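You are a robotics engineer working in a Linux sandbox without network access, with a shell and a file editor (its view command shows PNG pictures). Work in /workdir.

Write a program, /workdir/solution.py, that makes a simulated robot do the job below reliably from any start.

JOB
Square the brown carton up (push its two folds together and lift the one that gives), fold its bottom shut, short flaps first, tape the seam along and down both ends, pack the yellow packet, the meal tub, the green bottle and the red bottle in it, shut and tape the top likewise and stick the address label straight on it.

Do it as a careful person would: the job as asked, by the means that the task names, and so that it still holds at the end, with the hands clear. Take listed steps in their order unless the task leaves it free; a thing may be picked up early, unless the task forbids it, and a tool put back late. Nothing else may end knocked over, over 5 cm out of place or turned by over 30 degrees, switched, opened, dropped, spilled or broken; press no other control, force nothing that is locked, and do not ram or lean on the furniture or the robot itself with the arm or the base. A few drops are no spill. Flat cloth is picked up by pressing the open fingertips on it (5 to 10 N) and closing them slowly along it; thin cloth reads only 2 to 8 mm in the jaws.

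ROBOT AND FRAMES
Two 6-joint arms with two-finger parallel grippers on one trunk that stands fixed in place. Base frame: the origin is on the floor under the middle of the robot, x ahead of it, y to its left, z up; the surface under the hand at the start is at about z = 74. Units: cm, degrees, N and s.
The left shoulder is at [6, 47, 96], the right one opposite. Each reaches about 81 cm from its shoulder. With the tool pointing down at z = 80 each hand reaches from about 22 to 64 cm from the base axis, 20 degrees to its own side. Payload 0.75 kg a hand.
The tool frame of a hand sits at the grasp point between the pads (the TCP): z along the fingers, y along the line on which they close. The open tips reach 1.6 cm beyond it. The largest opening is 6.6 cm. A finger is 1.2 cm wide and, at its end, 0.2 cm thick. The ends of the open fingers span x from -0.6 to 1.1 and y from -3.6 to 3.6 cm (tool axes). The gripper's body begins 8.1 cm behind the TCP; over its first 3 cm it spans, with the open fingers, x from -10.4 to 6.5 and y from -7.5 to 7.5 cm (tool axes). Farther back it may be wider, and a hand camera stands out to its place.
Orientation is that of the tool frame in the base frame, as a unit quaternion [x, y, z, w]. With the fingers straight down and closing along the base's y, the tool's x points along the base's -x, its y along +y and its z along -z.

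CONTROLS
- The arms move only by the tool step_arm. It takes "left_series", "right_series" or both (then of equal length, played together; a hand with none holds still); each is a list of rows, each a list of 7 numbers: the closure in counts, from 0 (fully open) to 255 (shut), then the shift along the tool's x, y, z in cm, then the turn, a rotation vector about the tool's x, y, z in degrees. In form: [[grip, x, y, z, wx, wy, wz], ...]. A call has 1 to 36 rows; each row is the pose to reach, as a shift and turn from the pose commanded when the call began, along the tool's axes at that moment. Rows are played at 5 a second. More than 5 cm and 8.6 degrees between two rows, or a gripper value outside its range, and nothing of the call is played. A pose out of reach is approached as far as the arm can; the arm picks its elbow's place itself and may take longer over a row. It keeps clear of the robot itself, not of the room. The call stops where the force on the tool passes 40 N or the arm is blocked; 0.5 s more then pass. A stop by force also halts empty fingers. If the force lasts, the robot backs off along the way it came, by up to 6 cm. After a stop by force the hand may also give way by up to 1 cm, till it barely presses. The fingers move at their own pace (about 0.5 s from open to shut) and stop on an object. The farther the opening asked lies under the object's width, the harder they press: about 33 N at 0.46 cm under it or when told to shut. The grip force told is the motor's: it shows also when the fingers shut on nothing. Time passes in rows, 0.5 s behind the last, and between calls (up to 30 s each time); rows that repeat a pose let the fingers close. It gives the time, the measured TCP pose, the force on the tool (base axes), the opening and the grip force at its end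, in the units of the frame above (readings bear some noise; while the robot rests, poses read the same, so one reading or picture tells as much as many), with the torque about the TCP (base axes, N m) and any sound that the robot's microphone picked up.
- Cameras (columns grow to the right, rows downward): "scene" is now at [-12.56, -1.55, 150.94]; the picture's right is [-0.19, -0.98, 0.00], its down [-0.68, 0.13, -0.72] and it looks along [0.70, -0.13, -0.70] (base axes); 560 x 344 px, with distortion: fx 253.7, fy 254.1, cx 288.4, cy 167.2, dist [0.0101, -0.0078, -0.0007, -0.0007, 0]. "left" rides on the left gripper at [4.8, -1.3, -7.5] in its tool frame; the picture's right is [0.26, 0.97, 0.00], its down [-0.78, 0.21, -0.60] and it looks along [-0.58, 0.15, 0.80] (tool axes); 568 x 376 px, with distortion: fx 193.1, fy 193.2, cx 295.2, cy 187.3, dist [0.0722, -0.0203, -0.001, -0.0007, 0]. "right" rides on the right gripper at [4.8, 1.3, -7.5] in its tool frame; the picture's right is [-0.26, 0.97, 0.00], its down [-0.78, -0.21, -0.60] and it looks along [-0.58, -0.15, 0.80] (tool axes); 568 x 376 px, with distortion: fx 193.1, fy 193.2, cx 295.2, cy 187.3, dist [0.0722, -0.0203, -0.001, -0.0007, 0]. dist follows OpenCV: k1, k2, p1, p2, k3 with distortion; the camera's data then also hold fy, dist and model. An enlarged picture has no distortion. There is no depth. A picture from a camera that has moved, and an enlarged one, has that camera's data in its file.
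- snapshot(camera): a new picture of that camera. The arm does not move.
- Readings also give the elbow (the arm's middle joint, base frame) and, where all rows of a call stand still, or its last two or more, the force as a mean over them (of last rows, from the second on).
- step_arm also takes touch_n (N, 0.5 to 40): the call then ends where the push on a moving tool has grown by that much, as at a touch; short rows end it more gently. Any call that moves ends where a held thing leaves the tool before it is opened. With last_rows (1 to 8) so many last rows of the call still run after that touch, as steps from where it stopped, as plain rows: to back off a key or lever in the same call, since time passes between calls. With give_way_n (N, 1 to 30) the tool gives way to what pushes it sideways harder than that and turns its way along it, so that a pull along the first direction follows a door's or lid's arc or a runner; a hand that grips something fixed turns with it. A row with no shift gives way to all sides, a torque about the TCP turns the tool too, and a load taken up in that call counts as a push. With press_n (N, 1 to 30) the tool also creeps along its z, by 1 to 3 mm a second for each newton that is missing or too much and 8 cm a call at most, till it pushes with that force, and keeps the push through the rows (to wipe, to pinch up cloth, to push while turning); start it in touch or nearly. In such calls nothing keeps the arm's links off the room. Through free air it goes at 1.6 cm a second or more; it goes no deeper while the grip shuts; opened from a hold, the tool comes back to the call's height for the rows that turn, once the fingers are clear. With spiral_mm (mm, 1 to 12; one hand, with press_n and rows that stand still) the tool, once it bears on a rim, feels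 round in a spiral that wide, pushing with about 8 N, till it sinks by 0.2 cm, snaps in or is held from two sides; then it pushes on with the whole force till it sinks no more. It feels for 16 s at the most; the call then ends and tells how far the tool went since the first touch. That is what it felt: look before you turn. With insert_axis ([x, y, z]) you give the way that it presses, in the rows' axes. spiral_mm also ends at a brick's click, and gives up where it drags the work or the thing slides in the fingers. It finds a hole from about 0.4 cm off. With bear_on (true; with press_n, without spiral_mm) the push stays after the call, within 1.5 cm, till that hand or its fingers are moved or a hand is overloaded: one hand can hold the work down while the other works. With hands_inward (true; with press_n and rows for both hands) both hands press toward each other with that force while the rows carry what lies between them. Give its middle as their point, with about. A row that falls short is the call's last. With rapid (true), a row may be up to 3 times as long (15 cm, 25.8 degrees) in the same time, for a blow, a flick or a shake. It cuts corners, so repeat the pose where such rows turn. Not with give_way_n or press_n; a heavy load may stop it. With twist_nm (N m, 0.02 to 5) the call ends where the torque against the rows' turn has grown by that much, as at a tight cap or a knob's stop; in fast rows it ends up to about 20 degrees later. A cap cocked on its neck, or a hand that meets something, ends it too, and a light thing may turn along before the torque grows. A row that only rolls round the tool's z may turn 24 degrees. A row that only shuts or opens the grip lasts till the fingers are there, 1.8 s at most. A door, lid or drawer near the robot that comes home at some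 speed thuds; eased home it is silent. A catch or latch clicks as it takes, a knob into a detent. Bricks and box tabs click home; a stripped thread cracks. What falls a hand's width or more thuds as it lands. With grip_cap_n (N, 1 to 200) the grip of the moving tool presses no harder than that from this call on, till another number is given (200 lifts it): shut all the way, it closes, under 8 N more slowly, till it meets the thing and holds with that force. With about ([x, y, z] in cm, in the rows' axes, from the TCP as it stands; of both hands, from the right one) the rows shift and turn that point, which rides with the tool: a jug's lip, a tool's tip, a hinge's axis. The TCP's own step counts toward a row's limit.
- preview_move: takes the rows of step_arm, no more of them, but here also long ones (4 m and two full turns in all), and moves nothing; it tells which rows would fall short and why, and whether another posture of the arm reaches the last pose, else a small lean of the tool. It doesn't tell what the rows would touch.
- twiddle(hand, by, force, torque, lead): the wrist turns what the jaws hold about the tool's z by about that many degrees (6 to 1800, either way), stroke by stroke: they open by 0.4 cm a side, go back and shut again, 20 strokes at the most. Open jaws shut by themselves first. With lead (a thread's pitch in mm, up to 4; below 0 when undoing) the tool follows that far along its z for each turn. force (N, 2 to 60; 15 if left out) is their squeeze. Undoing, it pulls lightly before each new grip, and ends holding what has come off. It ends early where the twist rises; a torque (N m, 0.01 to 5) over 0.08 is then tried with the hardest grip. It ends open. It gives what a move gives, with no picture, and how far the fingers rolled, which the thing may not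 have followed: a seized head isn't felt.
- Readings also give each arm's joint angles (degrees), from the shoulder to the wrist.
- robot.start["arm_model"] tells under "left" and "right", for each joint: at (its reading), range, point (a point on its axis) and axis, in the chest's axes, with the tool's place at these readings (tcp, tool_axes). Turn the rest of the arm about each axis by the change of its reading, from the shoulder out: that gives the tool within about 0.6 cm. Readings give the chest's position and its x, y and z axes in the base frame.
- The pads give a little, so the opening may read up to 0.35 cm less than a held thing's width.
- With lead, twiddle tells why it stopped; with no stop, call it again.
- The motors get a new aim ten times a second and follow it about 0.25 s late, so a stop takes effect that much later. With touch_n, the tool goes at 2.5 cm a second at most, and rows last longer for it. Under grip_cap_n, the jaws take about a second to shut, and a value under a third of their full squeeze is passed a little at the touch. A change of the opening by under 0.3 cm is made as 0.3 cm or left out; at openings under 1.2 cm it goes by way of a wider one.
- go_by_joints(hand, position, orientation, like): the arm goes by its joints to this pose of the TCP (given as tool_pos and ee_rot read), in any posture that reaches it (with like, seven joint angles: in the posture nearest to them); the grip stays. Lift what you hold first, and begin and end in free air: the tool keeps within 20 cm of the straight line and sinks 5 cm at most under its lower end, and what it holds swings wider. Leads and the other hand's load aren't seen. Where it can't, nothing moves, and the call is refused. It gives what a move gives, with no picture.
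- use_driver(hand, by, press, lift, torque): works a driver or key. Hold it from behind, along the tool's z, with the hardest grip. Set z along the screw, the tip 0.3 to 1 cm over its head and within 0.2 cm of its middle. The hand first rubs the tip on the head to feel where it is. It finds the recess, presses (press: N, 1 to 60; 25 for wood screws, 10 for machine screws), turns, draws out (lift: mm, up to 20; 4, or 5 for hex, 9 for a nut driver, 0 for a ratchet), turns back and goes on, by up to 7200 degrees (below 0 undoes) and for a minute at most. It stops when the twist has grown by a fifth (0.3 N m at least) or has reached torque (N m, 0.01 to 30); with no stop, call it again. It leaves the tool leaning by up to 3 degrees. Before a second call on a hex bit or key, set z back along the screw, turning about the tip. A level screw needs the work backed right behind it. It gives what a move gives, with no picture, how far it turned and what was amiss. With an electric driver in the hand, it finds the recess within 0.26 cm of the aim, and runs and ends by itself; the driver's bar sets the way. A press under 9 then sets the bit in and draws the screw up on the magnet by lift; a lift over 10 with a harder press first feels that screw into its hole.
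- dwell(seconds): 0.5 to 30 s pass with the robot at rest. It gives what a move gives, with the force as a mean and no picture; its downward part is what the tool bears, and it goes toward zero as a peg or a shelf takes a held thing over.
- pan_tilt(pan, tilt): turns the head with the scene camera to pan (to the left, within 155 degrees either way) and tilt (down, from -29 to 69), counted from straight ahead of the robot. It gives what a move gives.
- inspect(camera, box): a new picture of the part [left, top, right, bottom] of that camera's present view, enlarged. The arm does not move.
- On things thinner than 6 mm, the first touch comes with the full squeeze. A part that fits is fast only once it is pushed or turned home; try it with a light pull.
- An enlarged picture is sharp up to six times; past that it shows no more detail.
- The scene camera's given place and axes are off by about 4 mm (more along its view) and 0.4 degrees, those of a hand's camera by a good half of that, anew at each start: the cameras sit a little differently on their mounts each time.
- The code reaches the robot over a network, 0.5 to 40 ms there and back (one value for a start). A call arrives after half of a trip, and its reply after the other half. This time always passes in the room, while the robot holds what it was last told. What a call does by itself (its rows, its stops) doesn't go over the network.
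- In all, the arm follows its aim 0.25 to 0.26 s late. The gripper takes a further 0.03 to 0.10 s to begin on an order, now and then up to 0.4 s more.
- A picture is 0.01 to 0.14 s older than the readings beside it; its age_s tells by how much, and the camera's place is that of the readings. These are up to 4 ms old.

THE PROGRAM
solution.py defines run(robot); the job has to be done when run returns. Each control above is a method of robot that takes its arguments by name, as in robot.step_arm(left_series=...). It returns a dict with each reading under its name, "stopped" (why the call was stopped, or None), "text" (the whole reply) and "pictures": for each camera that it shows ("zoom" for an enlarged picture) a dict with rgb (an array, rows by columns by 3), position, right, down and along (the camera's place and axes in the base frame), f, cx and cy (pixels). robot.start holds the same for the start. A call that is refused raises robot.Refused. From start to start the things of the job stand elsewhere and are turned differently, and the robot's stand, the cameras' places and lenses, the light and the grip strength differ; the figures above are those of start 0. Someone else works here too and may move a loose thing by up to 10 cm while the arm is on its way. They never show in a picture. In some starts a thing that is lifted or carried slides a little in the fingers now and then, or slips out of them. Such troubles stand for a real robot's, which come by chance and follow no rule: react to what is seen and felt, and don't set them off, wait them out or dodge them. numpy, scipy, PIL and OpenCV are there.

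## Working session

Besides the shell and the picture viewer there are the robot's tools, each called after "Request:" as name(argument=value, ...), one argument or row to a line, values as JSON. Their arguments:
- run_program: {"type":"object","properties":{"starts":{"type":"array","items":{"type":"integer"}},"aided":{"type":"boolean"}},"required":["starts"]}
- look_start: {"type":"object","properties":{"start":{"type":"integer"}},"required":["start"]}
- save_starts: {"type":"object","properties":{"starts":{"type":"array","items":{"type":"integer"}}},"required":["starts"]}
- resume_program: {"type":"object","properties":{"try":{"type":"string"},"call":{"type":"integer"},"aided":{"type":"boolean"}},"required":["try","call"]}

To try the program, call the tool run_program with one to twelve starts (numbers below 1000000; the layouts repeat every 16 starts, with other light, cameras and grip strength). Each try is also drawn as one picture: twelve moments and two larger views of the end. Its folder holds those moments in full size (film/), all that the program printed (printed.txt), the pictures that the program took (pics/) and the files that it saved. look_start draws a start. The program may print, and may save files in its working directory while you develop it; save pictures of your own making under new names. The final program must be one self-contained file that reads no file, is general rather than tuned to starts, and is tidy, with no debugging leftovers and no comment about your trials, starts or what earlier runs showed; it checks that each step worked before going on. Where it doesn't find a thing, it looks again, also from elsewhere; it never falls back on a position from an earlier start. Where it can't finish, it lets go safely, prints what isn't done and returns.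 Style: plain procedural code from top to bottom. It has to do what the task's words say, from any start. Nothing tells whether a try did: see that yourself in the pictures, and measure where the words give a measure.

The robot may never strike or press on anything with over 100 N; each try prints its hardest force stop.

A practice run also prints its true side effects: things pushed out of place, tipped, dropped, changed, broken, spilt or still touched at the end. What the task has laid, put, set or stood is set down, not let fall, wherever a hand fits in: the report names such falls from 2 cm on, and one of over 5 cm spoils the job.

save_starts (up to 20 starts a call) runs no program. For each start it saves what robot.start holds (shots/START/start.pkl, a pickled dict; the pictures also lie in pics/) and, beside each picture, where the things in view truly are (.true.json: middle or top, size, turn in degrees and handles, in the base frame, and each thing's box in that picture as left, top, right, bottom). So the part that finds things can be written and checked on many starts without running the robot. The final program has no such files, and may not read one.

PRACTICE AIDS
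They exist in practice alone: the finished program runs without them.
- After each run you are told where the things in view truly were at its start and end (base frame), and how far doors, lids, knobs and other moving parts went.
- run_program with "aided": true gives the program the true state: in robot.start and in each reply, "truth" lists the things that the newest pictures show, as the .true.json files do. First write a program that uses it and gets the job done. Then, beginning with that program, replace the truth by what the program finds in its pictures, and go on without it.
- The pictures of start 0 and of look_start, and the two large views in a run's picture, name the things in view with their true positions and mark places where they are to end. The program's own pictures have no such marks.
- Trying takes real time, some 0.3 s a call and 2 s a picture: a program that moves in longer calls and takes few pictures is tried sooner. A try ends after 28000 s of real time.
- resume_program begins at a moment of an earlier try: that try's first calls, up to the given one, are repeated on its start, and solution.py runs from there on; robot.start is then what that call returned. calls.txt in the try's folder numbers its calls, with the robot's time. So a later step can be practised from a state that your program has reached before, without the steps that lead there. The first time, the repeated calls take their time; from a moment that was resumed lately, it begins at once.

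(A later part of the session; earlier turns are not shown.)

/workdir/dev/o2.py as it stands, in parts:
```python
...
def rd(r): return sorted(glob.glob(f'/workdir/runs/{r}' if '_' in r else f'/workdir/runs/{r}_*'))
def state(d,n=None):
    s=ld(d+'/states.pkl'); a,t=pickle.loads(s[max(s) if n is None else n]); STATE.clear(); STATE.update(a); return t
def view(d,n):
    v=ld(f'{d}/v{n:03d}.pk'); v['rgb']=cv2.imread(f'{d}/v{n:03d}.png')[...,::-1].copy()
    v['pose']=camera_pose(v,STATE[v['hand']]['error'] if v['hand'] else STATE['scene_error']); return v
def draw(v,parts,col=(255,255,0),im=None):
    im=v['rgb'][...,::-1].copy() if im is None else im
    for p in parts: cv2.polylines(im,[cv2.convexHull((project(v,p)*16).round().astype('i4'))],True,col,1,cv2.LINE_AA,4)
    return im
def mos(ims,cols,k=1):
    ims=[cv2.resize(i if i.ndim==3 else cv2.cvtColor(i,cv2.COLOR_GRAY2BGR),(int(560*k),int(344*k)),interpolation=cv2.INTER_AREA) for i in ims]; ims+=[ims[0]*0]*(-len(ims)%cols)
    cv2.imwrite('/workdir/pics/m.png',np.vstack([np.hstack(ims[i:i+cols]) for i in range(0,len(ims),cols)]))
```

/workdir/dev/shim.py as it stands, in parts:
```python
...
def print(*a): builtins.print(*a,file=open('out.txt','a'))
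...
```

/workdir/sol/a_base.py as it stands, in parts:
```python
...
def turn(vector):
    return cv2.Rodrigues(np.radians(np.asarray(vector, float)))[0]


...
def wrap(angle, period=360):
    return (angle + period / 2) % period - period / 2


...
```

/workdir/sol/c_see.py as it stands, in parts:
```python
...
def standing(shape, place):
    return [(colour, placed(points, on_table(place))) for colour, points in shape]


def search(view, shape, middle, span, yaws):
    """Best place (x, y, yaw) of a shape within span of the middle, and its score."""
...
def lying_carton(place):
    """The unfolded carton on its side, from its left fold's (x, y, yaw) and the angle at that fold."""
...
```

```bash
cd /workdir && cat sol/b_cal.py sol/c_see.py
```

```text
# ---------------------------------------------------------------- cameras and calibration

SURVEY = {
    'left': [[18, -12, 123, 41, 43, -128], [23, 3, 108, 63, 68, -97], [17, 21, 115, 89, 95, -16],
             [15, 38, 95, 81, 104, -20], [32, 42, 51, 56, 65, 117], [60, 45, 46, -7, 74, 55],
             [64, 37, 63, -24, 92, 10], [66, 37, 71, -76, 70, -52], [69, 26, 91, -71, 49, -124]],
    'right': [[49, 39, 48, 17, 88, 72], [64, 47, 49, -32, 82, 100], [67, 40, 61, -29, 88, 49],
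              [66, 44, 57, -60, 106, -72], [66, 32, 89, -81, 80, -102], [27, 20, 65, 16, 91, -95],
              [20, 5, 111, 35, 51, -93], [16, -6, 124, 81, 52, 3], [26, 7, 114, 88, 39, 78]]}
# Usual sizes of the errors: per arm its joint zeros, shoulder and camera mount; then the head camera.
ERROR_SIZES = np.array(([1.2, .5, .5, 3, 3, 3] + [.7] * 3 + [.15] * 6) * 2 + [.5] * 3 + [.35] * 3)


def camera_pose(view, error):
    if view['hand']:
        position, axes = corrected(view['hand'], view['joints'], error)
        return position + axes @ (view['mount'][0] + error[9:12]), axes @ turn(error[12:]) @ view['mount'][1]
    return view['mount'][0] + error[:3], turn(error[3:]) @ view['mount'][1]


def make_view(picture, hand=None):
    """A picture with its lens and its camera's corrected pose."""
    mount = np.array(picture['position']), np.c_[picture['right'], picture['down'], picture['along']]
    lens = np.array([[picture['f'], 0, picture['cx'] - .5],
                     [0, picture.get('fy', picture['f']), picture['cy'] - .5], [0, 0, 1]])
    view = dict(rgb=np.asarray(picture['rgb'], np.uint8), hand=hand, mount=mount, lens=lens,
                dist=np.array(picture.get('dist', np.zeros(5)), float))
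    if hand:
        tool = read_pose(hand)
        view.update(joints=joints_of(hand, tool), mount=(tool[1].T @ (mount[0] - tool[0]), tool[1].T @ mount[1]))
    view['pose'] = camera_pose(view, STATE[hand]['error'] if hand else STATE['scene_error'])
    return view


def snapshot(camera):
    view = make_view(call('snapshot', camera=camera)['pictures'][camera], camera if camera in HANDS else None)
    if camera == 'scene':
        STATE['head'] = dict(view, rgb=None, size=view['rgb'].shape[1::-1], pose=view['mount'])
    return view


def zoom(point, half_width):
    """Enlarged head picture of what lies within half_width cm of the point."""
    head = STATE['head']
    size = np.array(head['size'])
    depth = (np.asarray(point) - head['pose'][0]) @ head['pose'][1][:, 2]
    half = min(half_width * head['lens'][0, 0] / depth / size[0], .5) * size
    middle = np.clip(project(head, point), half, size - half)
    box = [int(v) for v in np.r_[middle - half, middle + half]]
    return make_view(call('inspect', camera='scene', box=box)['pictures']['zoom'])


def project(view, points):
    d = (np.asarray(points, float) - view['pose'][0]) @ view['pose'][1]
    xy = d[..., :2] / np.maximum(d[..., 2:], .5)
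    r2 = np.minimum((xy * xy).sum(-1, keepdims=True), 3.5)
    xy = xy * (1 + view['dist'][0] * r2 + view['dist'][1] * r2 * r2)
    skew = view['dist'][[3, 2]]
    xy = xy + 2 * xy * (xy @ skew)[..., None] + r2 * skew
    return xy * np.diag(view['lens'])[:2] + view['lens'][:2, 2]


def sight_lines(view, pixels):
    """Unit directions through pixels, in the camera's own axes."""
    xy = cv2.undistortPoints(np.array(pixels, float).reshape(-1, 1, 2), view['lens'], view['dist'])[:, 0]
    return unit(np.c_[xy, np.ones(len(xy))])


def common_features(views):
    """Spots that two views share: both views' numbers and both sight lines."""
    found = []
    for view in views:
        grey = 255 * (cv2.cvtColor(view['rgb'], cv2.COLOR_RGB2GRAY) / 255) ** .6
        spots, looks = cv2.SIFT_create(1200, contrastThreshold=.015).detectAndCompute(grey.astype(np.uint8), None)
        pixels = np.array([spot.pt for spot in spots]) - .25
        found.append((pixels, sight_lines(view, pixels), np.sqrt(looks / looks.sum(1, keepdims=True))))
    pairs = []
    for i, j in itertools.combinations(range(len(views)), 2):
        if not (views[i]['hand'] or views[j]['hand']):
            continue
        unlike = 1 - found[i][2] @ found[j][2].T
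        best, own = unlike.argmin(1), np.arange(len(unlike))
        first, second = np.partition(unlike, 1, axis=1)[:, :2].T
        on_fingers = norm(found[i][0] - found[j][0][best]) < 4
        k = own[(first < .64 * second) & (unlike.argmin(0)[best] == own) & ~on_fingers]
        pairs.append((np.full(len(k), i), np.full(len(k), j), found[i][1][k], found[j][1][best[k]]))
    return [np.concatenate(column) for column in zip(*pairs)]


def feature_lines(views, features, errors):
    """For each shared spot the first camera's place, the way to the second, and both sight lines."""
    parts = {'left': errors[:15], 'right': errors[15:30], None: errors[30:]}
    places, axes = map(np.array, zip(*[camera_pose(view, parts[view['hand']]) for view in views]))
    i, j, a, b = features
    return places[i], places[j] - places[i], np.einsum('nij,nj->ni', axes[i], a), np.einsum('nij,nj->ni', axes[j], b)


def feature_misses(views, features, errors):
    """By how many pixels the two sight lines of each spot miss each other."""
    _, way, a, b = feature_lines(views, features, errors)
    across_a, across_b = np.cross(way, a), np.cross(way, b)
    return 193 * (across_a * b).sum(1) / np.sqrt((across_a ** 2 + across_b ** 2).sum(1))


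def solve_errors(views):
    """The errors of arms and cameras that make the sight lines meet, and the flat carton lie on the table."""
    features = common_features(views)
    errors = np.zeros(len(ERROR_SIZES))
    for scale in (20, 14, 10, 7, 5, 4, 3, 2.5, 2, 1.6, 1.3, 1, 1):
        misses = feature_misses(views, features, errors)
        slopes = np.stack([feature_misses(views, features, errors + 1e-3 * e) - misses
                           for e in np.eye(len(errors))], 1) / 1e-3
        change = np.zeros(len(errors))
        for _ in range(8):
            weights = (scale + (misses + slopes @ change) ** 2 / scale) ** -2
            change = -np.linalg.solve(slopes.T * weights @ slopes + np.diag(ERROR_SIZES ** -2),
                                      slopes.T @ (weights * misses) + errors / ERROR_SIZES ** 2)
        errors += change
    place, way, a, b = feature_lines(views, features, errors)
    normal = np.cross(a, b)
    spots = place + a * ((np.cross(way, b) * normal).sum(1) / (norm(normal) ** 2 + 1e-9))[:, None]
    good = (abs(feature_misses(views, features, errors)) < 1) & (norm(normal) > .2)
    heights = spots[good & (abs(spots - [48, -15, TABLE + 1]) < [16, 22, 2.5]).all(1), 2]
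    require(len(heights) > 20, 'the cameras could not be calibrated')
    commonest = heights[(abs(heights - heights[:, None]) < .2).sum(1).argmax()]
    errors[[8, 23, 32]] += TABLE + 1.12 - np.median(heights[abs(heights - commonest) < .4])
    return errors


def calibrate():
    """Looks at the table from many postures to learn where hands and cameras truly are."""
    call('pan_tilt', pan=-15, tilt=48)
    rest(*HANDS)
    views = [snapshot('scene'), zoom([48, -13, 75], 27), zoom([76, -10, 82], 30), zoom([50, 18, 77], 27)]
    for hand in HANDS:
        for q in SURVEY[hand]:
            move(wait=2, **{hand: pose_of(hand, q * MIRROR[hand])})
            views.append(snapshot(hand))
        rest(hand)
    errors = solve_errors(views)
    STATE['left']['error'], STATE['right']['error'], STATE['scene_error'] = np.split(errors, [15, 30])


# ---------------------------------------------------------------- finding things

def block(xs, ys, zs):
    return np.array(list(itertools.product(xs, ys, zs)), float)


def drum(*rings, middle=(0, 0)):
    """Points on rings given as (radius, height)."""
    return np.array([[middle[0] + r * np.cos(a), middle[1] + r * np.sin(a), z]
                     for r, z in rings for a in np.arange(20) * np.pi / 10])


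def bottle(colour):
    return [(colour, drum((2.1, 0), (2.1, 5.8), (1.2, 7))), ('white', drum((2.1, 1.4), (2.1, 3.9))),
            (colour, drum((2.1, 3.9), (2.1, 5.8), (1.2, 7))), ('white', drum((1.2, 7.1), (1.2, 8.5)))]


# Coloured convex parts, painted in this order, about the middle of each thing's footprint.
SHAPES = {
    'yellow packet': [('any', block((-3.75, 3.75), (-2.25, 2.25), (0, 3.5))),
                      ('yellow', block((-3.75, 3.75), (-2.25, 2.25), (3.5,)))],
    'meal tub': [('any', drum((2.6, 0), (2.6, 3.5))), ('blue', drum((2.75, 3.5), (2.75, 4.5)))],
    'green bottle': bottle('green'),
    'red bottle': bottle('red'),
    'label': [('white', block((-5.7, 5.7), (-3.8, 3.8), (7.5,)))],
    'tape gun': [('tape', drum((5.35, .5), (5.35, 5.3), middle=(3.7, .9))),
                 ('red', drum((3.6, 5.3), middle=(3.7, .9))),
                 ('red', block((-15.2, -2.6), (-2.7, -.7), (1.3, 4.5)))]}
LONG, SHORT, DEEP, FLAP, BOARD = 22., 15., 9.8, 7.5, .35


def colour_masks(view):
    if 'masks' not in view:
        rgb = cv2.GaussianBlur(view['rgb'].astype(np.float32), (0, 0), .8) + 2
        red, blue, light = np.log(rgb[..., 0] / rgb[..., 1]), np.log(rgb[..., 2] / rgb[..., 1]), rgb.max(2)
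        table = (red < -.06) & (red > -.45) & (blue < -.15)
        grey = (abs(red) < .22) & (blue > red - .62) & (blue < .25) & ~table
        white = grey & (light > 1.25 * (np.median(light[table]) if table.sum() > 500 else 85))
        view['masks'] = dict(
            table=table, white=white, dark=(grey & ~white) | (light < 18), any=~table,
            card=(red > .17) & (red < .7) & (blue < -.33) & (blue > -.75 - red) & (light > 18) & ~grey,
            tape=(red > .42) & (red < .9) & (blue < -.65 - red),
            yellow=(red > .1) & (red < .47) & (blue < -1.05) & (light > 70),
            red=red > .9, blue=(blue > .3) & (red < -.3), green=(red < -.45) & (blue < -.1))
    return view['masks']


def colour_score(view, colour):
    """Per pixel, how well it agrees with a part of this colour; dark pixels may be an arm in the way."""
    masks = colour_masks(view)
    if colour == 'any':
        return np.where(masks['table'], -.5, .2).astype(np.float32)
    return np.select([masks[colour], masks['dark'], masks['table']], [1, -.1, -1], -.5).astype(np.float32)


def agreement(view, parts):
    """Sum of the pixel scores under the painted parts, and the number of these pixels."""
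    scores = view.setdefault('scores', {})
    colours = list({colour: 0 for colour, _ in parts})
    canvas = np.zeros(view['rgb'].shape[:2], np.uint8)
    for colour, points in parts:
        outline = cv2.convexHull(np.rint(project(view, points) * 16).astype(np.int32))
        cv2.fillConvexPoly(canvas, outline, colours.index(colour) + 1, cv2.LINE_8, 4)
    left, top, width, height = cv2.boundingRect(canvas)
    window = np.s_[top:top + height, left:left + width]
    for colour in set(colours) - set(scores):
        scores[colour] = colour_score(view, colour)
    total = sum(scores[colour][window][canvas[window] == k + 1].sum() for k, colour in enumerate(colours))
    return float(total), cv2.countNonZero(canvas)


def fit(views, model, start, steps):
    """The model's numbers that best explain the pictures, and the mean pixel score (1 at best)."""
    def score(numbers):
        parts = model(numbers)
        return np.sum([agreement(view, parts) for view in views], 0)

    best, top = np.array(start, float), score(start)
    chance = np.random.default_rng(0)
    for size in .62 ** np.arange(9):
        for directions in np.eye(len(best)), np.linalg.qr(chance.normal(size=(len(best),) * 2))[0]:
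            for stride in np.r_[directions, -directions] * steps * size:
                for _ in range(6):
                    trial = score(best + stride)
                    if trial[0] <= top[0]:
                        break
                    best, top = best + stride, trial
    return best, top[0] / max(top[1], 1)


def on_table(place):
    return np.array([place[0], place[1], TABLE]), turn(place[2] * Z)


def standing(shape, place):
    return [(colour, placed(points, on_table(place))) for colour, points in shape]


def search(view, shape, middle, span, yaws):
    """Best place (x, y, yaw) of a shape within span of the middle, and its score."""
    grid = block(*[np.arange(m - s, m + s + .1, .8) for m, s in zip(middle, span)], (0,))
    chance = np.random.default_rng(0)
    probes = [(colour, chance.dirichlet([2 / len(points)] * len(points), 40) @ points)
              for colour, points in shape if colour != 'any']
    trials = []
    for yaw in yaws:
        total = np.zeros(len(grid))
        for colour, points in standing(probes, (0, 0, yaw)):
            pixels = project(view, grid[:, None] + points).astype(np.float32)
            hits = cv2.remap(colour_masks(view)[colour].astype(np.float32), pixels, None, cv2.INTER_NEAREST)
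            total += np.log(hits.mean(1) + .05)
        place = np.r_[grid[total.argmax(), :2], yaw]
        trials.append((agreement(view, standing(shape, place))[0], tuple(place)))
    return fit([view], lambda place: standing(shape, place), max(trials)[1], [1.5, 1.5, 8 * (len(yaws) > 1)])


def lying_carton(place):
    """The unfolded carton on its side, from its left fold's (x, y, yaw) and the angle at that fold."""
    up = SHORT * np.array([0, -np.cos(np.radians(place[3])), np.sin(np.radians(place[3]))])
    corners = np.array([0 * Y, -LONG * Y, up - LONG * Y, up]) + BOARD * Z
    parts = []
    for k, half in enumerate(DEEP / 2 + FLAP + np.array([.4, 0, .4, 0])):
        edge = corners[[k, (k + 1) % 4]]
        edge = edge + BOARD * unit(np.cross(X, edge[1] - edge[0]))
        parts.append(('card', np.r_[edge - half * X, edge + half * X]))
    return standing(parts, place)


def upright_carton(numbers, height):
    """The carton with its upper short creases at this height: x, y, yaw, skew, far, left, near, right flap."""
    skew = np.radians(numbers[3])
    across = SHORT / 2 * np.array([np.sin(skew), np.cos(skew), 0])
    corners = np.array([a * LONG / 2 * X + b * across for a, b in ((1, -1), (1, 1), (-1, 1), (-1, -1))])
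    parts = []
    for k, fold in enumerate(np.radians(np.clip(numbers[4:], -80, 90))):
        edge = corners[[k, (k + 1) % 4]]
        outward = unit(np.cross(edge[1] - edge[0], Z))
        foot = edge + BOARD * outward
        crease = foot + (height - TABLE + .4 * (k % 2)) * Z
        parts.append(('card', np.r_[foot + .6 * (1 - k % 2) * Z, crease]))
        parts.append(('card', np.r_[crease, crease + FLAP * (np.cos(fold) * Z - np.sin(fold) * outward)]))
    return standing(parts, numbers)
```

```bash
cd /workdir && cat dev/shim.py mk2.py dev/o2.py dev/x1.py last.sh
```

```text
# ---- debug shim
import pickle, time, builtins, traceback
np.set_printoptions(precision=2,suppress=True,linewidth=200)
def print(*a): builtins.print(*a,file=open('out.txt','a'))
DBG={'n':0,'truth':{},'log':[],'states':{},'tag':None}
_call=call
def call(name,**kw):
    DBG['states'][DBG['n']]=pickle.dumps((dict(STATE,read={k:v for k,v in STATE['read'].items() if k!='pictures'}),DBG['truth']))
    r=_call(name,**kw); DBG['n']+=1; n=DBG['n']
    DBG['truth'].update({e['name']:dict(e,n=n) for e in r.get('truth') or []})
    fr=[f'{f.name}:{f.lineno}' for f in traceback.extract_stack()[:-1] if f.name not in('play','move','run','main','<module>','wrapper') and 'solution' in f.filename]
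    DBG['log'].append((n,name,kw,{k:v for k,v in r.items() if k!='pictures'},fr))
    if r.get('stopped') and 'left the tool' not in r['stopped']: print('STOP',n,fr,r['stopped'][11:90])
    if 'out of reach' in r.get('text',''): print('SHORT',n,fr,r['text'].split('out of reach')[1].split('\n')[0][35:])
    if r.get('heard') and r['heard']!='rip': print('HEARD',n,r['heard'])
    return r
_make_view=make_view
def make_view(p,hand=None):
    v=_make_view(p,hand); n=DBG['n']; v['n']=n
    cv2.imwrite(f'v{n:03d}.png',v['rgb'][...,::-1]); pickle.dump(dict(v,rgb=None,truth=DBG['truth']),open(f'v{n:03d}.pk','wb')); return v
_play=play
def play(paths):
    for h,path in paths.items():
        m,k=min((reach_margin(h,p),k) for k,p in enumerate(path))
        if m<0: print('REACH',h,DBG['n']+1,joints_of(h,path[k]).round(),round(float(norm(path[k][0]-HAND*path[k][1][:,2]-SHOULDER[h])),1))
    return _play(paths)
def mark(name): print('MARK',name,DBG['n'],STATE['read']['t'])
def sh(tag='',hands=HANDS):
    print(tag,DBG['n'],*[f"{h[0]} {where(h)[0].round(1)} e{(where(h)[0]-goal(h)[0]).round(1)} F{lagforce(h).round()} g{gap(h)}" for h in hands])
def lagforce(h):
    q=joints_of(h,read_pose(h)); ax,pt,P=arm_chain(h,q); J=np.cross(ax,P[0]-pt); w=COMPLIANCE/FRICTION_LAG
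    return np.linalg.lstsq(J*w[:,None],(STATE[h]['sent']-q)/FRICTION_LAG,rcond=None)[0]
def tr(tag=''):
    o=[]
    for k,e in DBG['truth'].items():
        if e['n']<DBG['n']: continue
        k=k.replace('brown carton ','')
        if 'now' in e: o.append(''.join(w[0] for w in k.split()[:2])+'=%d'%e['now'])
        elif k=='brown carton': o.append(f"ton {e['centre']} y{e['yaw']:.0f} t{e['tilt']}")
    print(tag,DBG['n'],' '.join(sorted(o)))
_run=globals().get('run')
def run(robot):
    t=time.time()
    try:
        if RESUME:
            ROBOT[:]=[robot]; DBG['n']=RESUME[0]; s,DBG['truth']=pickle.loads(RESUME[1]); STATE.update(s)
        elif 'main' in globals(): begin(robot)
        main() if 'main' in globals() else _run(robot)
    except Exception: print(traceback.format_exc()[-700:])
    finally:
        DBG['states'][DBG['n']]=pickle.dumps((STATE,DBG['truth'])); pickle.dump(DBG['states'],open('states.pkl','wb')); pickle.dump(DBG['log'],open('log.pkl','wb')); print('END',DBG['n'],'real',round(time.time()-t))
# mk2.py [exp.py ...] [RUN:CALL | RUN_startN:CALL] | final : builds solution.py from sol/*.py
import sys,glob,pickle
src=''.join(open(f).read() for f in sorted(glob.glob('/workdir/sol/*.py')))
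if 'final' not in sys.argv:
    st=None
    for a in sys.argv[1:]:
        if ':' in a:
            r,n=a.split(':'); st=(int(n),pickle.load(open(glob.glob(f'/workdir/runs/{r if "_" in r else r+"*"}/states.pkl')[0],'rb'))[int(n)])
    src+=open('/workdir/dev/shim.py').read()+''.join(open(a).read() for a in sys.argv[1:] if a.endswith('.py'))+'RESUME=%r\n'%(st,)
open('/workdir/solution.py','w').write(src)
import glob,pickle,sys,time
exec(''.join(open(f).read() for f in sorted(glob.glob('/workdir/sol/*.py'))))
np.set_printoptions(precision=2,suppress=True,linewidth=200)
def ld(f): return pickle.load(open(f,'rb'))
def rd(r): return sorted(glob.glob(f'/workdir/runs/{r}' if '_' in r else f'/workdir/runs/{r}_*'))
def state(d,n=None):
    s=ld(d+'/states.pkl'); a,t=pickle.loads(s[max(s) if n is None else n]); STATE.clear(); STATE.update(a); return t
def view(d,n):
    v=ld(f'{d}/v{n:03d}.pk'); v['rgb']=cv2.imread(f'{d}/v{n:03d}.png')[...,::-1].copy()
    v['pose']=camera_pose(v,STATE[v['hand']]['error'] if v['hand'] else STATE['scene_error']); return v
def draw(v,parts,col=(255,255,0),im=None):
    im=v['rgb'][...,::-1].copy() if im is None else im
    for p in parts: cv2.polylines(im,[cv2.convexHull((project(v,p)*16).round().astype('i4'))],True,col,1,cv2.LINE_AA,4)
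    return im
def mos(ims,cols,k=1):
    ims=[cv2.resize(i if i.ndim==3 else cv2.cvtColor(i,cv2.COLOR_GRAY2BGR),(int(560*k),int(344*k)),interpolation=cv2.INTER_AREA) for i in ims]; ims+=[ims[0]*0]*(-len(ims)%cols)
    cv2.imwrite('/workdir/pics/m.png',np.vstack([np.hstack(ims[i:i+cols]) for i in range(0,len(ims),cols)]))
def main():
    calibrate(); print(STATE['left']['error']); print(STATE['right']['error']); print(STATE['scene_error']); mark('cal')
    zoom([48,-45,76],24)
#!/bin/bash
# last.sh cols scale pattern : prints out.txt of the newest run and makes the mosaic
cd /workdir; python3 -c "import cv2,numpy;cv2.imwrite(\"pics/m.png\",numpy.zeros((28,28),\"u1\"))"; cd $(ls -d runs/*/ | tail -1); pwd; cat out.txt; tail -5 printed.txt; [ -n "$1" ] && python3 ../../mos.py $1 $2 $3
```

```bash
cd /workdir && cat dev/e24.py dev/e25.py dev/b.py dev/g.py
```

```text
def main():
    U0=unit([1,-1,0]); grip(left=0,right=100); see(U0)
    RP=lean(0,-15,-Y)
    for e in(1,-1):
        move(right=B(11*e,2,11,RP)); move(right=B(11*e,2,4.8,RP),v=1.5,hold=1); grip(right=255)
        g=S['cmd']['right']; see(U0)
        play({'right':[about(g,[11*e,0,0],-e*Y,t) for t in range(5,51,5)]}); tr(50); st('right')
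        play({'right':[about(g,[11*e,0,0],-e*Y,t) for t in range(45,19,-5)]})
        grip(right=100); move(right=back(S['cmd']['right'],7)); tr('rel'); see(U0)
    mark('broken'); grip(right=255)
    RL=lean(-45,0,-X); RR=lean(10,-15,-Y)
    def N(t,v=5.8,dh=0): d,z=arc(t,4.5); return dict(left=B(d-11,v,z+dh,RL),right=B(11-d,3.5,z+dh,RR))
    move(**N(-20,dh=4)); move(**N(-5))
    for a in(-5,45):
        play({h:[N(t)[h] for t in range(a+5,a+51,5)] for h in SH}); tr(a+50); sh()
    see(U0); move(right=B(6.5,.5,-.4,RR),v=1)
    play({'left':[N(93,5.8+1.7*t)['left']+(255*t,) for t in np.linspace(.1,1,8)]+[N(93,7.5)['left']]*2}); tr('pinched'); sh(); mark('pin')
    g=S['cmd']['left']
    play({'left':[about(g,[0,7.5,.4],X,t) for t in range(4,49,4)]}); tr(48); sh(); zoom([44,-8,88],25,'a0'); see(U0)
    RF=lean(20,-15,-Y)
    def F(t,dh=0): d,z=arc(t,5.5); return B(3,d-7.5,z+.4+dh,RF)
    move(right=[B(9,-2,10,RR),F(-20,4)]); grip(right=60); move(right=F(-15)); tr()
    for a in(-15,40):
        play({'right':[F(t) for t in range(a+5,a+56,5)]}); tr(a+55); sh()
    zoom([44,-8,88],25,'a1'); mark('one')
    grip(left=120); move(left=back(S['cmd']['left'],10),v=1.5); tr('out'); sh(); see(U0); grip(left=0)
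    RH=lean(-40,30,x=[-1,.7,0])
    def LL(t,dh=0): d,h=arc(t,5); return B(-5,7.5-d-2.7,h+.4+dh,RH)
    move(left=[B(-15,5,12,RH),LL(0,5),LL(0)]); tr()
    for a in(0,50):
        play({'left':[LL(t) for t in range(a+5,a+51,5)]}); tr(a+50); sh()
    zoom([44,-8,88],25,'a2')
    move(right=B(6,-12,12,RF)); tr(); st('left'); zoom([45,-11,88],25,'a3'); mark('shut')
def main():
    U0=unit([1,-1,0]); see(U0); RR=lean(10,-15,-Y); RL=lean(-45,0,-X)
    RF=lean(20,-15,-Y)
    def F(t,dh=0): r=np.interp(t,[50,90],[6.3,5.3]); a=np.radians(t); return B(2,r*np.sin(a)-7.5,r*np.cos(a)+.4+dh,RF)
    move(right=[B(9,-2,10,RR),F(-20,4)]); grip(right=60); move(right=F(-15)); tr()
    hold=(meas('left')[0],S['cmd']['left'][1])
    for ts in((0,10,20),(30,40,50),(62,75,90,95)):
        servo([dict(left=hold,right=F(t)) for t in ts]); tr(ts[-1]); sh()
    zoom([44,-8,88],25,'a1'); mark('one'); see(U0); g=(meas('left')[0],S['cmd']['left'][1])
    play({'left':[about(g,[0,7.5,.4],X,-t) for t in range(4,29,4)]})
    grip(left=120); move(left=back(S['cmd']['left'],11),v=1.5); tr('out'); sh(); see(U0); grip(left=0)
    RH=lean(-40,30,x=[-1,.7,0])
    def LL(t,dh=0): r=np.interp(t,[50,90],[6,5]); a=np.radians(t); return B(-5,7.5-r*np.sin(a)-2.7,r*np.cos(a)+.4+dh,RH)
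    move(left=[B(-15,5,12,RH),LL(5,5),LL(5)]); tr()
    for ts in((20,35,50),(65,80,95,100)):
        servo([dict(left=LL(t)) for t in ts]); tr(ts[-1]); sh()
    zoom([44,-8,88],25,'a2')
    move(right=B(6,-12,12,RF)); tr(); st('left'); zoom([45,-11,88],25,'a3'); mark('shut')
def box(d0=Y):
    """centre at the level of the upper short hinges, axes u (seam) v"""
    T=S['truth']; w=[T[k] for k in('brown carton','brown carton back wall','brown carton left wall','brown carton right wall')]
    a,b=sorted((w[:2],w[2:]),key=lambda p:-min(e['n'] for e in p))[0]
    c=(np.array(a['centre'])+b['centre'])/2; c[2]+=4.9; d=np.array(a['centre'])-b['centre']
    yaw=a['yaw'] if a is w[0] else np.degrees(np.arctan2(d[1],d[0])); y0=np.degrees(np.arctan2(d0[1],d0[0]))
    return c,rot(Z,(yaw-y0+90)%180-90+y0)
def lean(u,v,x=None,y=None): return frame([-np.tan(np.radians(u)),-np.tan(np.radians(v)),-1],x=x,y=y)
def B(u,v,h,R): c,C=S['box']; return tip(c+C@[u,v,h],C@R)
def see(d=Y): S['box']=box(d) if not S.get('dry') else S.get('nom') or S.get('box') or box(d)
def cnt(g): return float(np.clip((6.6-g)/.0268,0,255))
def arc(t,r1=5.):
    r=np.interp(t,[-20,0,20,40,60],[6.6,6.2,r1+.8,r1+.3,r1]); a=np.radians(t); return r*np.sin(a),r*np.cos(a)
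def about(pose,P,ax,deg):
    c,C=S['box']; P=c+C@P; Q=rot(C@ax,deg); return P+Q@(pose[0]-P),Q@pose[1]
def back(pose,d): return pose[0]-d*pose[1][:,2],pose[1]
def servo(steps,log=None,gain=.8,down=.7):
    off={h:(S['cmd'][h][0]-meas(h)[0])*[1,1,0] for h in steps[0]}
    for s in steps:
        move(**{h:(p+off[h],R) for h,(p,R) in s.items()},v=1)
        for h in s: off[h]=np.clip(off[h]+gain*(s[h][0]-meas(h)[0]),[-4,-4,-down],[4,4,1.5])
        if log: log()
GP=np.array([-3.8,-1.7,-.5]); RO=np.array([14.2,-5.05,0])
def U(phi,s):
    a=np.radians(phi); s=unit(s); x=-np.cos(a)*Z-np.sin(a)*s; y=np.sin(a)*Z-np.cos(a)*s
    return np.c_[x,y,np.cross(x,y)]
def at(r,phi,s=-X):
    G=U(phi,s); return np.array(r)+G@(GP-RO),G@D
def gun(tag=''):
    e=S['truth']['red tape gun']; p,R=meas('right'); r=S['last']
    print(tag,S['n'],'in hand',(D@R.T@(np.array(e['centre'])-p)+GP).round(1),'y',e['yaw'],'t',e['tilt'],'lo',e['foot_top_z'][0],'roller',(p+R@D@(RO-GP)).round(1),'e',(p-S['cmd']['right'][0]).round(1),'er',rv(R.T@S['cmd']['right'][1]).round(),'F',np.round(r['right_force']),'T',r['right_wrist_torque'],'gap',r['right_finger_gap'],'' if e['n']==S['n'] else 'old')
def ro(u,h,phi,v=0): c,C=S['box']; return at(c+C@[u,v,h],phi,-C@X)
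def gs(tag=''):
    c,C=S['box']; p,R=meas('right'); r=S['last']; G=R@D; e=S['truth']['red tape gun']
    print(tag,S['n'],'rol',(C.T@(p+G@(RO-GP)-c)).round(1),'phi',round(np.degrees(np.arctan2(G[:,0]@C[:,0],-G[2,0]))),'inh',(D@R.T@(np.array(e['centre'])-p)+GP).round(1),'e',(C.T@(p-S['cmd']['right'][0])).round(1),'F',(C.T@r['right_force']).round(),'gap',r['right_finger_gap'],'box',(C.T@(box(C[:,0])[0]-c)).round(1),'L',(C.T@(meas('left')[0]-c)).round(1))
def gservo(steps,gain=.7):
    for s in steps:
        p,R=ro(*s); move(right=(p+S['off'],R),v=1,w=4)
        m,Rm=meas('right'); S['off']=np.clip(S['off']+gain*(p+R@D@(RO-GP)-m-Rm@D@(RO-GP)),-3.5,3.5); gs(s)
```

```bash
cd /workdir && cat dev/e26.py dev/e29.py; ls runs | tail -30; python3 - <<'E'
exec(open('dev/o2.py').read())
d=rd('050_start0')[0]; t=state(d,44)
for k,e in t.items(): print({a:b for a,b in e.items() if a not in('box','n')})
E
```

```text
def main():
    U0=unit([1,-.5,0]); see(U0); c,C=S['box']; s=-C@X; print(c,s)
    G=rot(Z,10); g0=np.array([51.1,-65.7,76.9]); P=g0+G@GP; R=G@D
    move(right=[([46,-50,103],R),(P+[0,0,12],R)]); snap('right'); e=S['truth']['red tape gun']; print(e)
    G=rot(Z,e['yaw']); g0=np.array(e['centre']); P=g0+G@GP; R=G@D
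    move(right=(P+[0,0,4],R)); settle('right',P+[0,0,4],R,1)
    rel('right',[0,0,-4],v=1.5); grip(right=255,n=5); gun('grip')
    pv=np.array([14.2,-6.25,-2.9]); piv=g0+G@pv
    def er(t):
        Gt=G@rot(Y,t/6)@rot(X,t); return piv+Gt@(GP-pv)+[0,0,1],Gt@D
    move(right=[er(t) for t in range(5,91,5)]); gun(90)
    move(right=[at([62,-62,82],45),at([56,-42,90],10,s)]); gun('up')
    def ro(u,h,phi): return at(c+C@[u,0,h],phi,s)
    move(right=[at(c+C@[17,-14,0],10,s),ro(16,0,10)]); gun('A')
    settle('right',*ro(15,-4,10),2); gun('A'); zoom([50,-14,92],25,'a0'); snap('right','a1'); snap('left','a2'); mark('A')
def main():
    gservo([(6,1.,15)]); tr()
    rel('left',[0,0,4],v=1); tr('lifted'); 
    RH=lean(0,45,y=X); RH=RH if abs(ik('left',*B(0,5.5,0,RH))[0][1][6])<90 else lean(0,45,y=-X)
    move(left=[B(-4,6,5,RH),B(-1,5.7,1.5,RH)]); st('left'); move(left=B(-1,5.7,-1.5,RH),v=.5); st('left'); tr()
    gservo([(3,1.5,20),(0,1.5,25),(-3,1.5,30),(-6,1.5,40),(-9,1.5,50),(-11,1.5,55),(-12,.8,60),(-12,-1,60),(-11.8,-3,60),(-11.8,-5,60)]); tr()
    zoom([42,-9,92],18,'a0'); snap('left','a1'); mark('B')
    for f in(50,42,36,30,24,18):
        gservo([(-11.8,-5,f)]); print(S['last'].get('heard'))
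    zoom([42,-9,92],18,'a2')
    gservo([(-14,-5,25),(-16,-4,25)]); print(S['last'].get('heard')); zoom([38,-7,90],18,'a3')
027_start6
028_start6
029_start6
030_start6
031_start6
032_start6
033_start14
033_start6
034_start6
035_start6
036_start6
037_start6
038_start6
039_start6
040_start6
041_start6
042_start6
043_start6
044_start6
045_start6
046_start6
047_start6
048_start6
049_start6
050_start0
050_start13
050_start14
050_start2
050_start5
050_start9
{'name': 'yellow packet', 'centre': [48.5, 30.7, 75.7], 'size': [7.5, 4.5, 3.5], 'yaw': -106.0, 'tilt': 0, 'foot_top_z': [74.0, 77.5]}
{'name': 'brown carton inside', 'top': [42.3, -5.0, 81.8], 'size': [20.8, 13.8], 'yaw': -105.0}
{'name': 'meal tub', 'centre': [40.2, 18.0, 76.2], 'size': [5.5, 5.5, 4.5], 'yaw': 96.0, 'tilt': 0, 'foot_top_z': [74.0, 78.5]}
{'name': 'green bottle', 'centre': [47.9, 21.9, 78.2], 'size': [4.2, 4.2, 8.5], 'yaw': -126.0, 'tilt': 0, 'foot_top_z': [74.0, 82.5]}
{'name': 'red bottle', 'centre': [52.5, 12.1, 78.2], 'size': [4.2, 4.2, 8.5], 'yaw': -118.0, 'tilt': 0, 'foot_top_z': [74.0, 82.5]}
{'name': 'address label', 'centre': [62.0, 21.0, 81.5], 'size': [7.6, 11.4, 0.0], 'yaw': -93.0, 'tilt': 0, 'foot_top_z': [81.4, 81.6]}
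{'name': 'brown carton back bottom flap', 'centre': [34.1, -18.2, 75.1], 'handles': [[30.3, -20.9, 75.1]], 'moves': 'turns', 'axis': [-0.27, -0.96, 0.0], 'pivot': [37.8, -19.2, 75.1], 'now': 0.0, 'shut_open': [90.0, 0.0]}
{'name': 'brown carton front bottom flap', 'centre': [38.1, -3.8, 74.2], 'handles': [[36.1, 0.4, 74.2]], 'moves': 'turns', 'axis': [0.27, 0.96, 0.0], 'pivot': [41.7, -4.8, 74.2], 'now': 0.0, 'shut_open': [90.0, 0.0]}
{'name': 'brown carton back wall', 'centre': [42.9, -20.7, 75.1], 'moves': 'turns', 'axis': [-0.96, 0.27, 0.0], 'pivot': [40.0, -31.3, 74.9], 'now': 178.0, 'shut_open': [90.0, 0.0]}
{'name': 'brown carton left bottom flap', 'centre': [39.4, -0.5, 74.8], 'handles': [[35.9, -2.0, 74.9]], 'moves': 'turns', 'axis': [-0.27, -0.96, 0.03], 'pivot': [43.1, -1.5, 74.8], 'now': 0.0, 'shut_open': [90.0, 0.0]}
{'name': 'brown carton left wall', 'centre': [47.8, -2.8, 74.8], 'moves': 'turns', 'axis': [-0.96, 0.27, 0.0], 'pivot': [45.8, -10.1, 74.9], 'now': 2.0, 'shut_open': [90.0, 0.0]}
{'name': 'brown carton back top flap', 'centre': [51.7, -23.1, 75.1], 'handles': [[54.6, -23.9, 75.1]], 'moves': 'turns', 'axis': [0.27, 0.96, 0.0], 'pivot': [48.0, -22.1, 75.1], 'now': 0.0, 'shut_open': [90.0, 0.0]}
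{'name': 'brown carton front top flap', 'centre': [55.7, -8.6, 74.2], 'handles': [[58.5, -9.4, 74.2]], 'moves': 'turns', 'axis': [-0.27, -0.96, 0.0], 'pivot': [52.0, -7.6, 74.2], 'now': 0.0, 'shut_open': [90.0, 0.0]}
{'name': 'brown carton left top flap', 'centre': [56.2, -5.1, 74.8], 'handles': [[59.1, -5.9, 74.8]], 'moves': 'turns', 'axis': [0.27, 0.96, -0.03], 'pivot': [52.6, -4.1, 74.8], 'now': 0.0, 'shut_open': [90.0, 0.0]}
{'name': 'label feeder', 'centre': [64.5, 20.8, 77.7], 'size': [12.0, 11.8, 7.5], 'yaw': -93.0, 'tilt': 0, 'foot_top_z': [74.0, 81.5]}
{'name': 'red tape gun', 'centre': [51.1, -46.4, 76.9], 'size': [30.7, 12.5, 5.8], 'yaw': -10.0, 'tilt': 0, 'foot_top_z': [74.0, 79.8], 'handles': [[41.6, -46.5, 76.9]]}
{'name': 'brown carton', 'centre': [46.9, -6.2, 74.2], 'size': [22.0, 10.6, 0.4], 'yaw': -105.0, 'tilt': 0, 'foot_top_z': [74.0, 74.3]}
{'name': 'brown carton right bottom flap', 'centre': [33.5, -21.7, 74.4], 'handles': [[31.3, -18.6, 74.4]], 'moves': 'turns', 'axis': [0.27, 0.96, -0.03], 'pivot': [37.2, -22.7, 74.4], 'now': -0.0, 'shut_open': [90.0, 0.0]}
{'name': 'carton leaflet', 'centre': [80.3, -10.3, 87.3], 'size': [42.0, 19.3, 26.5], 'yaw': -76.0, 'tilt': 0, 'foot_top_z': [74.0, 100.5]}
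```

```bash
cd /workdir && cat > dev/t1.py <<'E'
exec(open('dev/o2.py').read())
ims=[]
for d in rd('050'):
    T=state(d); v=view(d,3); t=time.time(); o=[]; im=None
    for k in ('yellow packet','meal tub','green bottle','red bottle'):
        p,s=search(v,SHAPES[k],(47,18),(26,22),range(0,180,30) if 'packet' in k else [0])
        o.append(f"{k[:3]} {(p[:2]-T[k]['centre'][:2]).round(1)} {s:.2f}"+(f" y{wrap(p[2]-T[k]['yaw'],180):.0f}" if 'pack' in k else ''))
    p,s=search(v,SHAPES['label'],(55,18),(16,12),range(-30,31,15)); e=T['address label']
    o.append(f"lab {(p[:2]-e['centre'][:2]).round(1)} y{wrap(p[2]-e['yaw']-90,180):.0f} {s:.2f}")
    p,s=search(v,SHAPES['tape gun'],(51,-45),(14,16),range(-30,60,10)); e=T['red tape gun']
    v2=view(d,45); p,s=fit([v2],lambda p:standing(SHAPES['tape gun'],p),p,[1,1,4])
    o.append(f"gun {(p[:2]-e['centre'][:2]).round(1)} y{wrap(p[2]-e['yaw']):.0f} {s:.2f}")
    v4=view(d,4); yaw=T['brown carton']['yaw']+90; A=np.array(T['brown carton']['centre'])+turn(yaw*Z)@[0,11,0]
    p,s=fit([v],lying_carton,[47,5,0,2],[4,4,10,0]); p,s=fit([v4],lying_carton,p,[1,1,2,0])
    o.append(f"ton {(p[:2]-A[:2]).round(1)} y{p[2]-yaw:.1f} {s:.2f}")
    print(d[-7:],*o,round(time.time()-t,1)); ims.append(draw(v4,[q for _,q in lying_carton(p)]))
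mos(ims[:2],2)
E
python3 dev/t1.py
```

```text
_start0 yel [ 0.1 -0.4] 0.44 y1 mea [0.5 0.2] 0.51 gre [0.5 0.1] 0.09 red [1.  0.2] 0.19 lab [-0.1  0. ] y-1 0.98 gun [0.1 0. ] y-0 0.76 ton [ 0.  -0.1] y-0.6 0.98 0.5
start13 yel [-0.6 -0.2] 0.46 y-3 mea [0.3 0. ] 0.54 gre [ 0.3 -0.2] 0.13 red [ 0.6 -0.1] 0.37 lab [ 0.1 -0.2] y-2 0.98 gun [-0.3  0.1] y0 0.74 ton [-0. -0.] y-0.5 0.98 0.5
start14 yel [0.3 0.4] 0.20 y7 mea [0.2 0.1] 0.56 gre [0.4 0.2] 0.14 red [0.5 0.5] 0.29 lab [ 0.1 -0.1] y1 0.95 gun [-0.2  0. ] y0 0.61 ton [-0.  -0.1] y-0.5 0.96 0.5
_start2 yel [ 0.5 -0.7] 0.42 y2 mea [ 0.7 -0.1] 0.56 gre [ 0.9 -0.2] 0.23 red [ 0.8 -0.2] 0.32 lab [ 0.5 -0.2] y-0 0.99 gun [0.3 0. ] y-0 0.69 ton [ 0.4 -0.2] y-0.3 0.98 0.5
_start5 yel [-1.  -0.6] 0.47 y2 mea [0.  0.2] 0.48 gre [0.2 0.3] 0.23 red [0.4 0.4] 0.26 lab [-0.3  0.2] y-0 1.00 gun [-0.1  0. ] y-0 0.80 ton [-0.1  0.2] y-0.6 0.99 0.5
_start9 yel [-0.9  0.2] 0.44 y-11 mea [-0.1  0.3] 0.63 gre [-0.3  0.2] 0.17 red [-0.2  0.1] 0.25 lab [23.3 -1.3] y-35 0.98 gun [-0.7  0. ] y0 0.75 ton [-0.2 -0.1] y-1.5 0.97 0.5
```

View /workdir/pics/m.png

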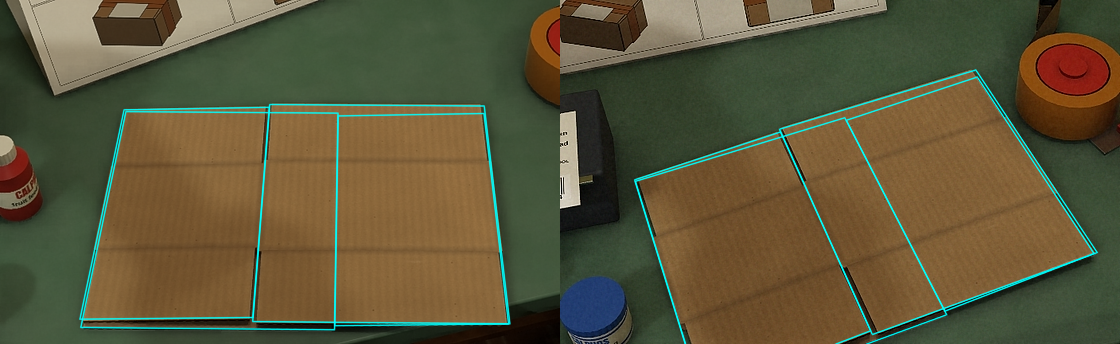

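```bash
cd /workdir && for f in 5 6 7 8 9 10; do echo "## e$f"; cat dev/e$f.py | cut -c1-260; done
```

```text
## e5
def main():
    c=S['c']; RL=frame([0,-.84,-1],x=[-1,0,0]); RR=frame([0,.58,-1],y=[-1,0,0])
    rel('left',[0,-3,6]); grip(left=255)
    move(left=tip(c+[0,11.5,6],RL),right=tip(c+[0.3,-26.6,2],RR)); move(left=tip(c+[0,11.5,2],RL))
    rel('left',[0,0,-4],v=.3,touch_n=10); rel('right',[0,0,-4],v=.3,touch_n=10); sh()
    move(right=(S['cmd']['right'][0]+[0,1.5,0],RR),left=(S['cmd']['left'][0]+[0,-1.5,0],RL),v=.5)

    mark('t')
    for k in range(7):
        up=k in (2,3)
        r=move(right=(S['cmd']['right'][0]+([0,0,1] if up else [-.3,.8,0]),RR),left=(S['cmd']['left'][0]+([0,0,0] if up else [-.7,-.8,0]),RL),v=.3); sh(ang())
        if k==3: hzoom('right',meas('right')[0]+RR@[0,3.3,1.6],3,'a1'); hzoom('left',meas('left')[0]+RL@[0,0,1.6],3,'a0')
        if r['stopped'] or ang()[0]>10: break
    zoom([45,-20,80],32,'a5'); tr()
## e6
def main():
    RL=S['cmd']['left'][1]; RR=S['cmd']['right'][1]
    rel('right',[0,0,5],v=1); sh(ang())
    call('dwell',seconds=10); sh(ang())
    rel('left',[0,0,14],v=2); sh(ang())
    zoom([45,-15,82],28,'a0'); tr(); mark('tube')
    e=S['truth']['brown carton back bottom flap']; p=np.array(e['pivot']); C=rot(Z,ang()[2]+90)
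    grip(right=255); R=frame([.8,.6,-.7],x=[0,0,-1])
    move(right=[(S['cmd']['right'][0]+[0,0,8],None),tip(p+C@[-6,0,7],R)])
    def fa(t): a=np.radians(t); return tip(p+C@[-6*np.cos(a),0,-6*np.sin(a)]+[0,0,.7],R)
    for t in (45,90,115):
        move(right=[fa(x) for x in range(0,t+1,5)],hold=3); tr(t)
        move(right=[fa(x) for x in range(t,-11,-10)]); tr('rel')
        call('dwell',seconds=5); tr('later')
    zoom([45,-15,82],28,'a1'); tr()
## e7
def main():
    RL=S['cmd']['left'][1]; RR=S['cmd']['right'][1]
    rel('left',[0,3,8],v=2); sh(ang())
    rel('left',[0,8,16],v=3); sh(ang())
    p0=S['cmd']['right'][0]+[0,-1,0]
    def arc(t,r=15): a=np.radians(t); return (p0+[0,-r*np.cos(a),r*np.sin(a)-15],RR)
    last=90
    for t in (110,130,150,160):
        move(right=[arc(x) for x in range(last+5,t+1,5)],hold=1); sh(ang()); last=t
    zoom([45,-10,82],28,'a0')
    for t in (140,120,100):
        move(right=[arc(x,15+(160-x)*.08) for x in range(last-5,t-1,-5)],hold=1); sh(ang()); last=t
    rel('right',[0,-5,6]); sh(ang())
    call('dwell',seconds=10); sh(ang())
    zoom([45,-10,82],28,'a1'); tr(); mark('tube')
## e8
def main():
    e=S['truth']['brown carton back bottom flap']; p=np.array(e['pivot'])
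    R=frame([1,0,0],[0,-1,0])
    move(left=([40,28,108],D))
    grip(right=100)
    move(right=[([30,-20,102],R),(p+[-12,0,.8],R)]); st('right')
    move(right=(p+[1,0,.8],R),hold=1); st('right'); grip(right=255); st('right'); tr()
    zoom([45,-10,86],32,'a0')
    move(right=[(p+[-1,-1,6],rot(Y,20)@R),(p+[0,-3,11],rot(Y,50)@R)],hold=1); st('right'); tr()
    zoom([45,-10,86],32,'a1')
    move(right=([50,-12,95],rot(Y,90)@R),hold=2); st('right'); tr()
    zoom([45,-10,86],32,'a2')
    move(right=([50,-12,91.7],None),v=.5,hold=2); st('right'); tr()
    grip(right=100); tr()
    rel('right',[0,0,14]); move(right=([40,-35,108],None)); tr()
    zoom([45,-10,86],32,'a3'); tr(); mark('up')
## e9
def box():
    T=S['truth']; a=np.array(T['brown carton']['centre']); b=np.array(T['brown carton back wall']['centre']); return (a+b)/2
def main():
    S['n']=58; S['cmd']['right']=(np.array([50,-12,91.7]),rot(Y,90)@frame([1,0,0],[0,-1,0])); S['cmd']['left']=(np.array([40.,28,108]),D)
    RL=frame([.1,-.5,-1],x=[-1,0,0]); RR=frame([.1,.5,-1],x=[-1,0,0])
    move(right=[([50,-12,97],None),([49,-12,104],rot(X,30)@S['cmd']['right'][1]),([42,-26,105],RR)])
    c=box(); c[2]=91.8; print(c); S['c']=c
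    grip(left=255,right=255)
    def fa(t,s,r=6): a=np.radians(t); return tip(c+[0,s*(11-r*np.sin(a)+.4*np.cos(a)),r*np.cos(a)+.4*np.sin(a)],RL if s>0 else RR)
    move(left=(fa(-30,1)[0]+[0,0,8],RL),right=(fa(-30,-1)[0]+[0,0,8],RR))
    move(left=fa(-30,1),right=fa(-30,-1)); mark('pre')
    def sweep(a,b,**k):
        ts=np.linspace(a,b,int(abs(b-a)/10)+2)[1:]
        move(left=[fa(t,1) for t in ts],right=[fa(t,-1) for t in ts],**k)
    for i,t in enumerate((45,90,120,140)):
        sweep(-20,t,hold=1); tr(t); sh()
        if t==120: zoom([45,-10,88],28,'a0')
        sweep(t,-20); tr('rel')
    call('dwell',seconds=10); tr('later')
    zoom([45,-10,88],28,'a1')
## e10
def box():
    T=S['truth']; a=np.array(T['brown carton']['centre']); b=np.array(T['brown carton back wall']['centre']); c=(a+b)/2; c[2]+=4.9; return c,rot(Z,T['brown carton']['yaw']+90)
def main():
    RL=frame([.1,-.5,-1],x=[-1,0,0]); RR=frame([.1,.5,-1],x=[-1,0,0]); c=S['c']
    def fa(t,s,r=6): a=np.radians(t); return tip(c+[0,s*(11-r*np.sin(a)+.4*np.cos(a)),r*np.cos(a)+.4*np.sin(a)],RL if s>0 else RR)
    def sweep(a,b,**k):
        ts=np.linspace(a,b,int(abs(b-a)/15)+2)[1:]
        move(left=[fa(t,1) for t in ts],right=[fa(t,-1) for t in ts],**k)
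    sweep(-20,122,hold=1); tr(); call('dwell',seconds=30); tr()
    sweep(122,20); tr('rel')
    c,C=box()
    RL=frame([.1,-.9,-1],x=[-1,0,0]); RR=frame([.1,.9,-1],x=[-1,0,0])
    def fa(t,s,r=5.5): a=np.radians(t); return tip(c+C@[-s*(7.5-r*np.sin(a)+.7*np.cos(a)),s*np.interp(t,[40,80],[.5,3]),.4+r*np.cos(a)+.2*np.sin(a)],RL if s>0 else RR)
    rel('left',[0,0,5]);rel('right',[0,0,5])
    move(left=(fa(-30,1)[0]+[0,0,6],RL),right=(fa(-30,-1)[0]+[0,0,6],RR)); tr()
    move(left=fa(-30,1),right=fa(-30,-1)); tr(); zoom([45,-10,88],28,'a0')
    sweep(-30,30); tr(30); sweep(30,60); tr(60); sweep(60,92,hold=2); tr(90); sh(); zoom([45,-10,88],28,'a1')
    sweep(92,98,hold=2); tr(98); sh()
    sweep(98,30); tr('rel'); zoom([45,-10,88],28,'a2')
    sweep(30,96);  call('dwell',seconds=30); tr(); sweep(96,30); tr('rel'); zoom([45,-10,88],28,'a3')
```

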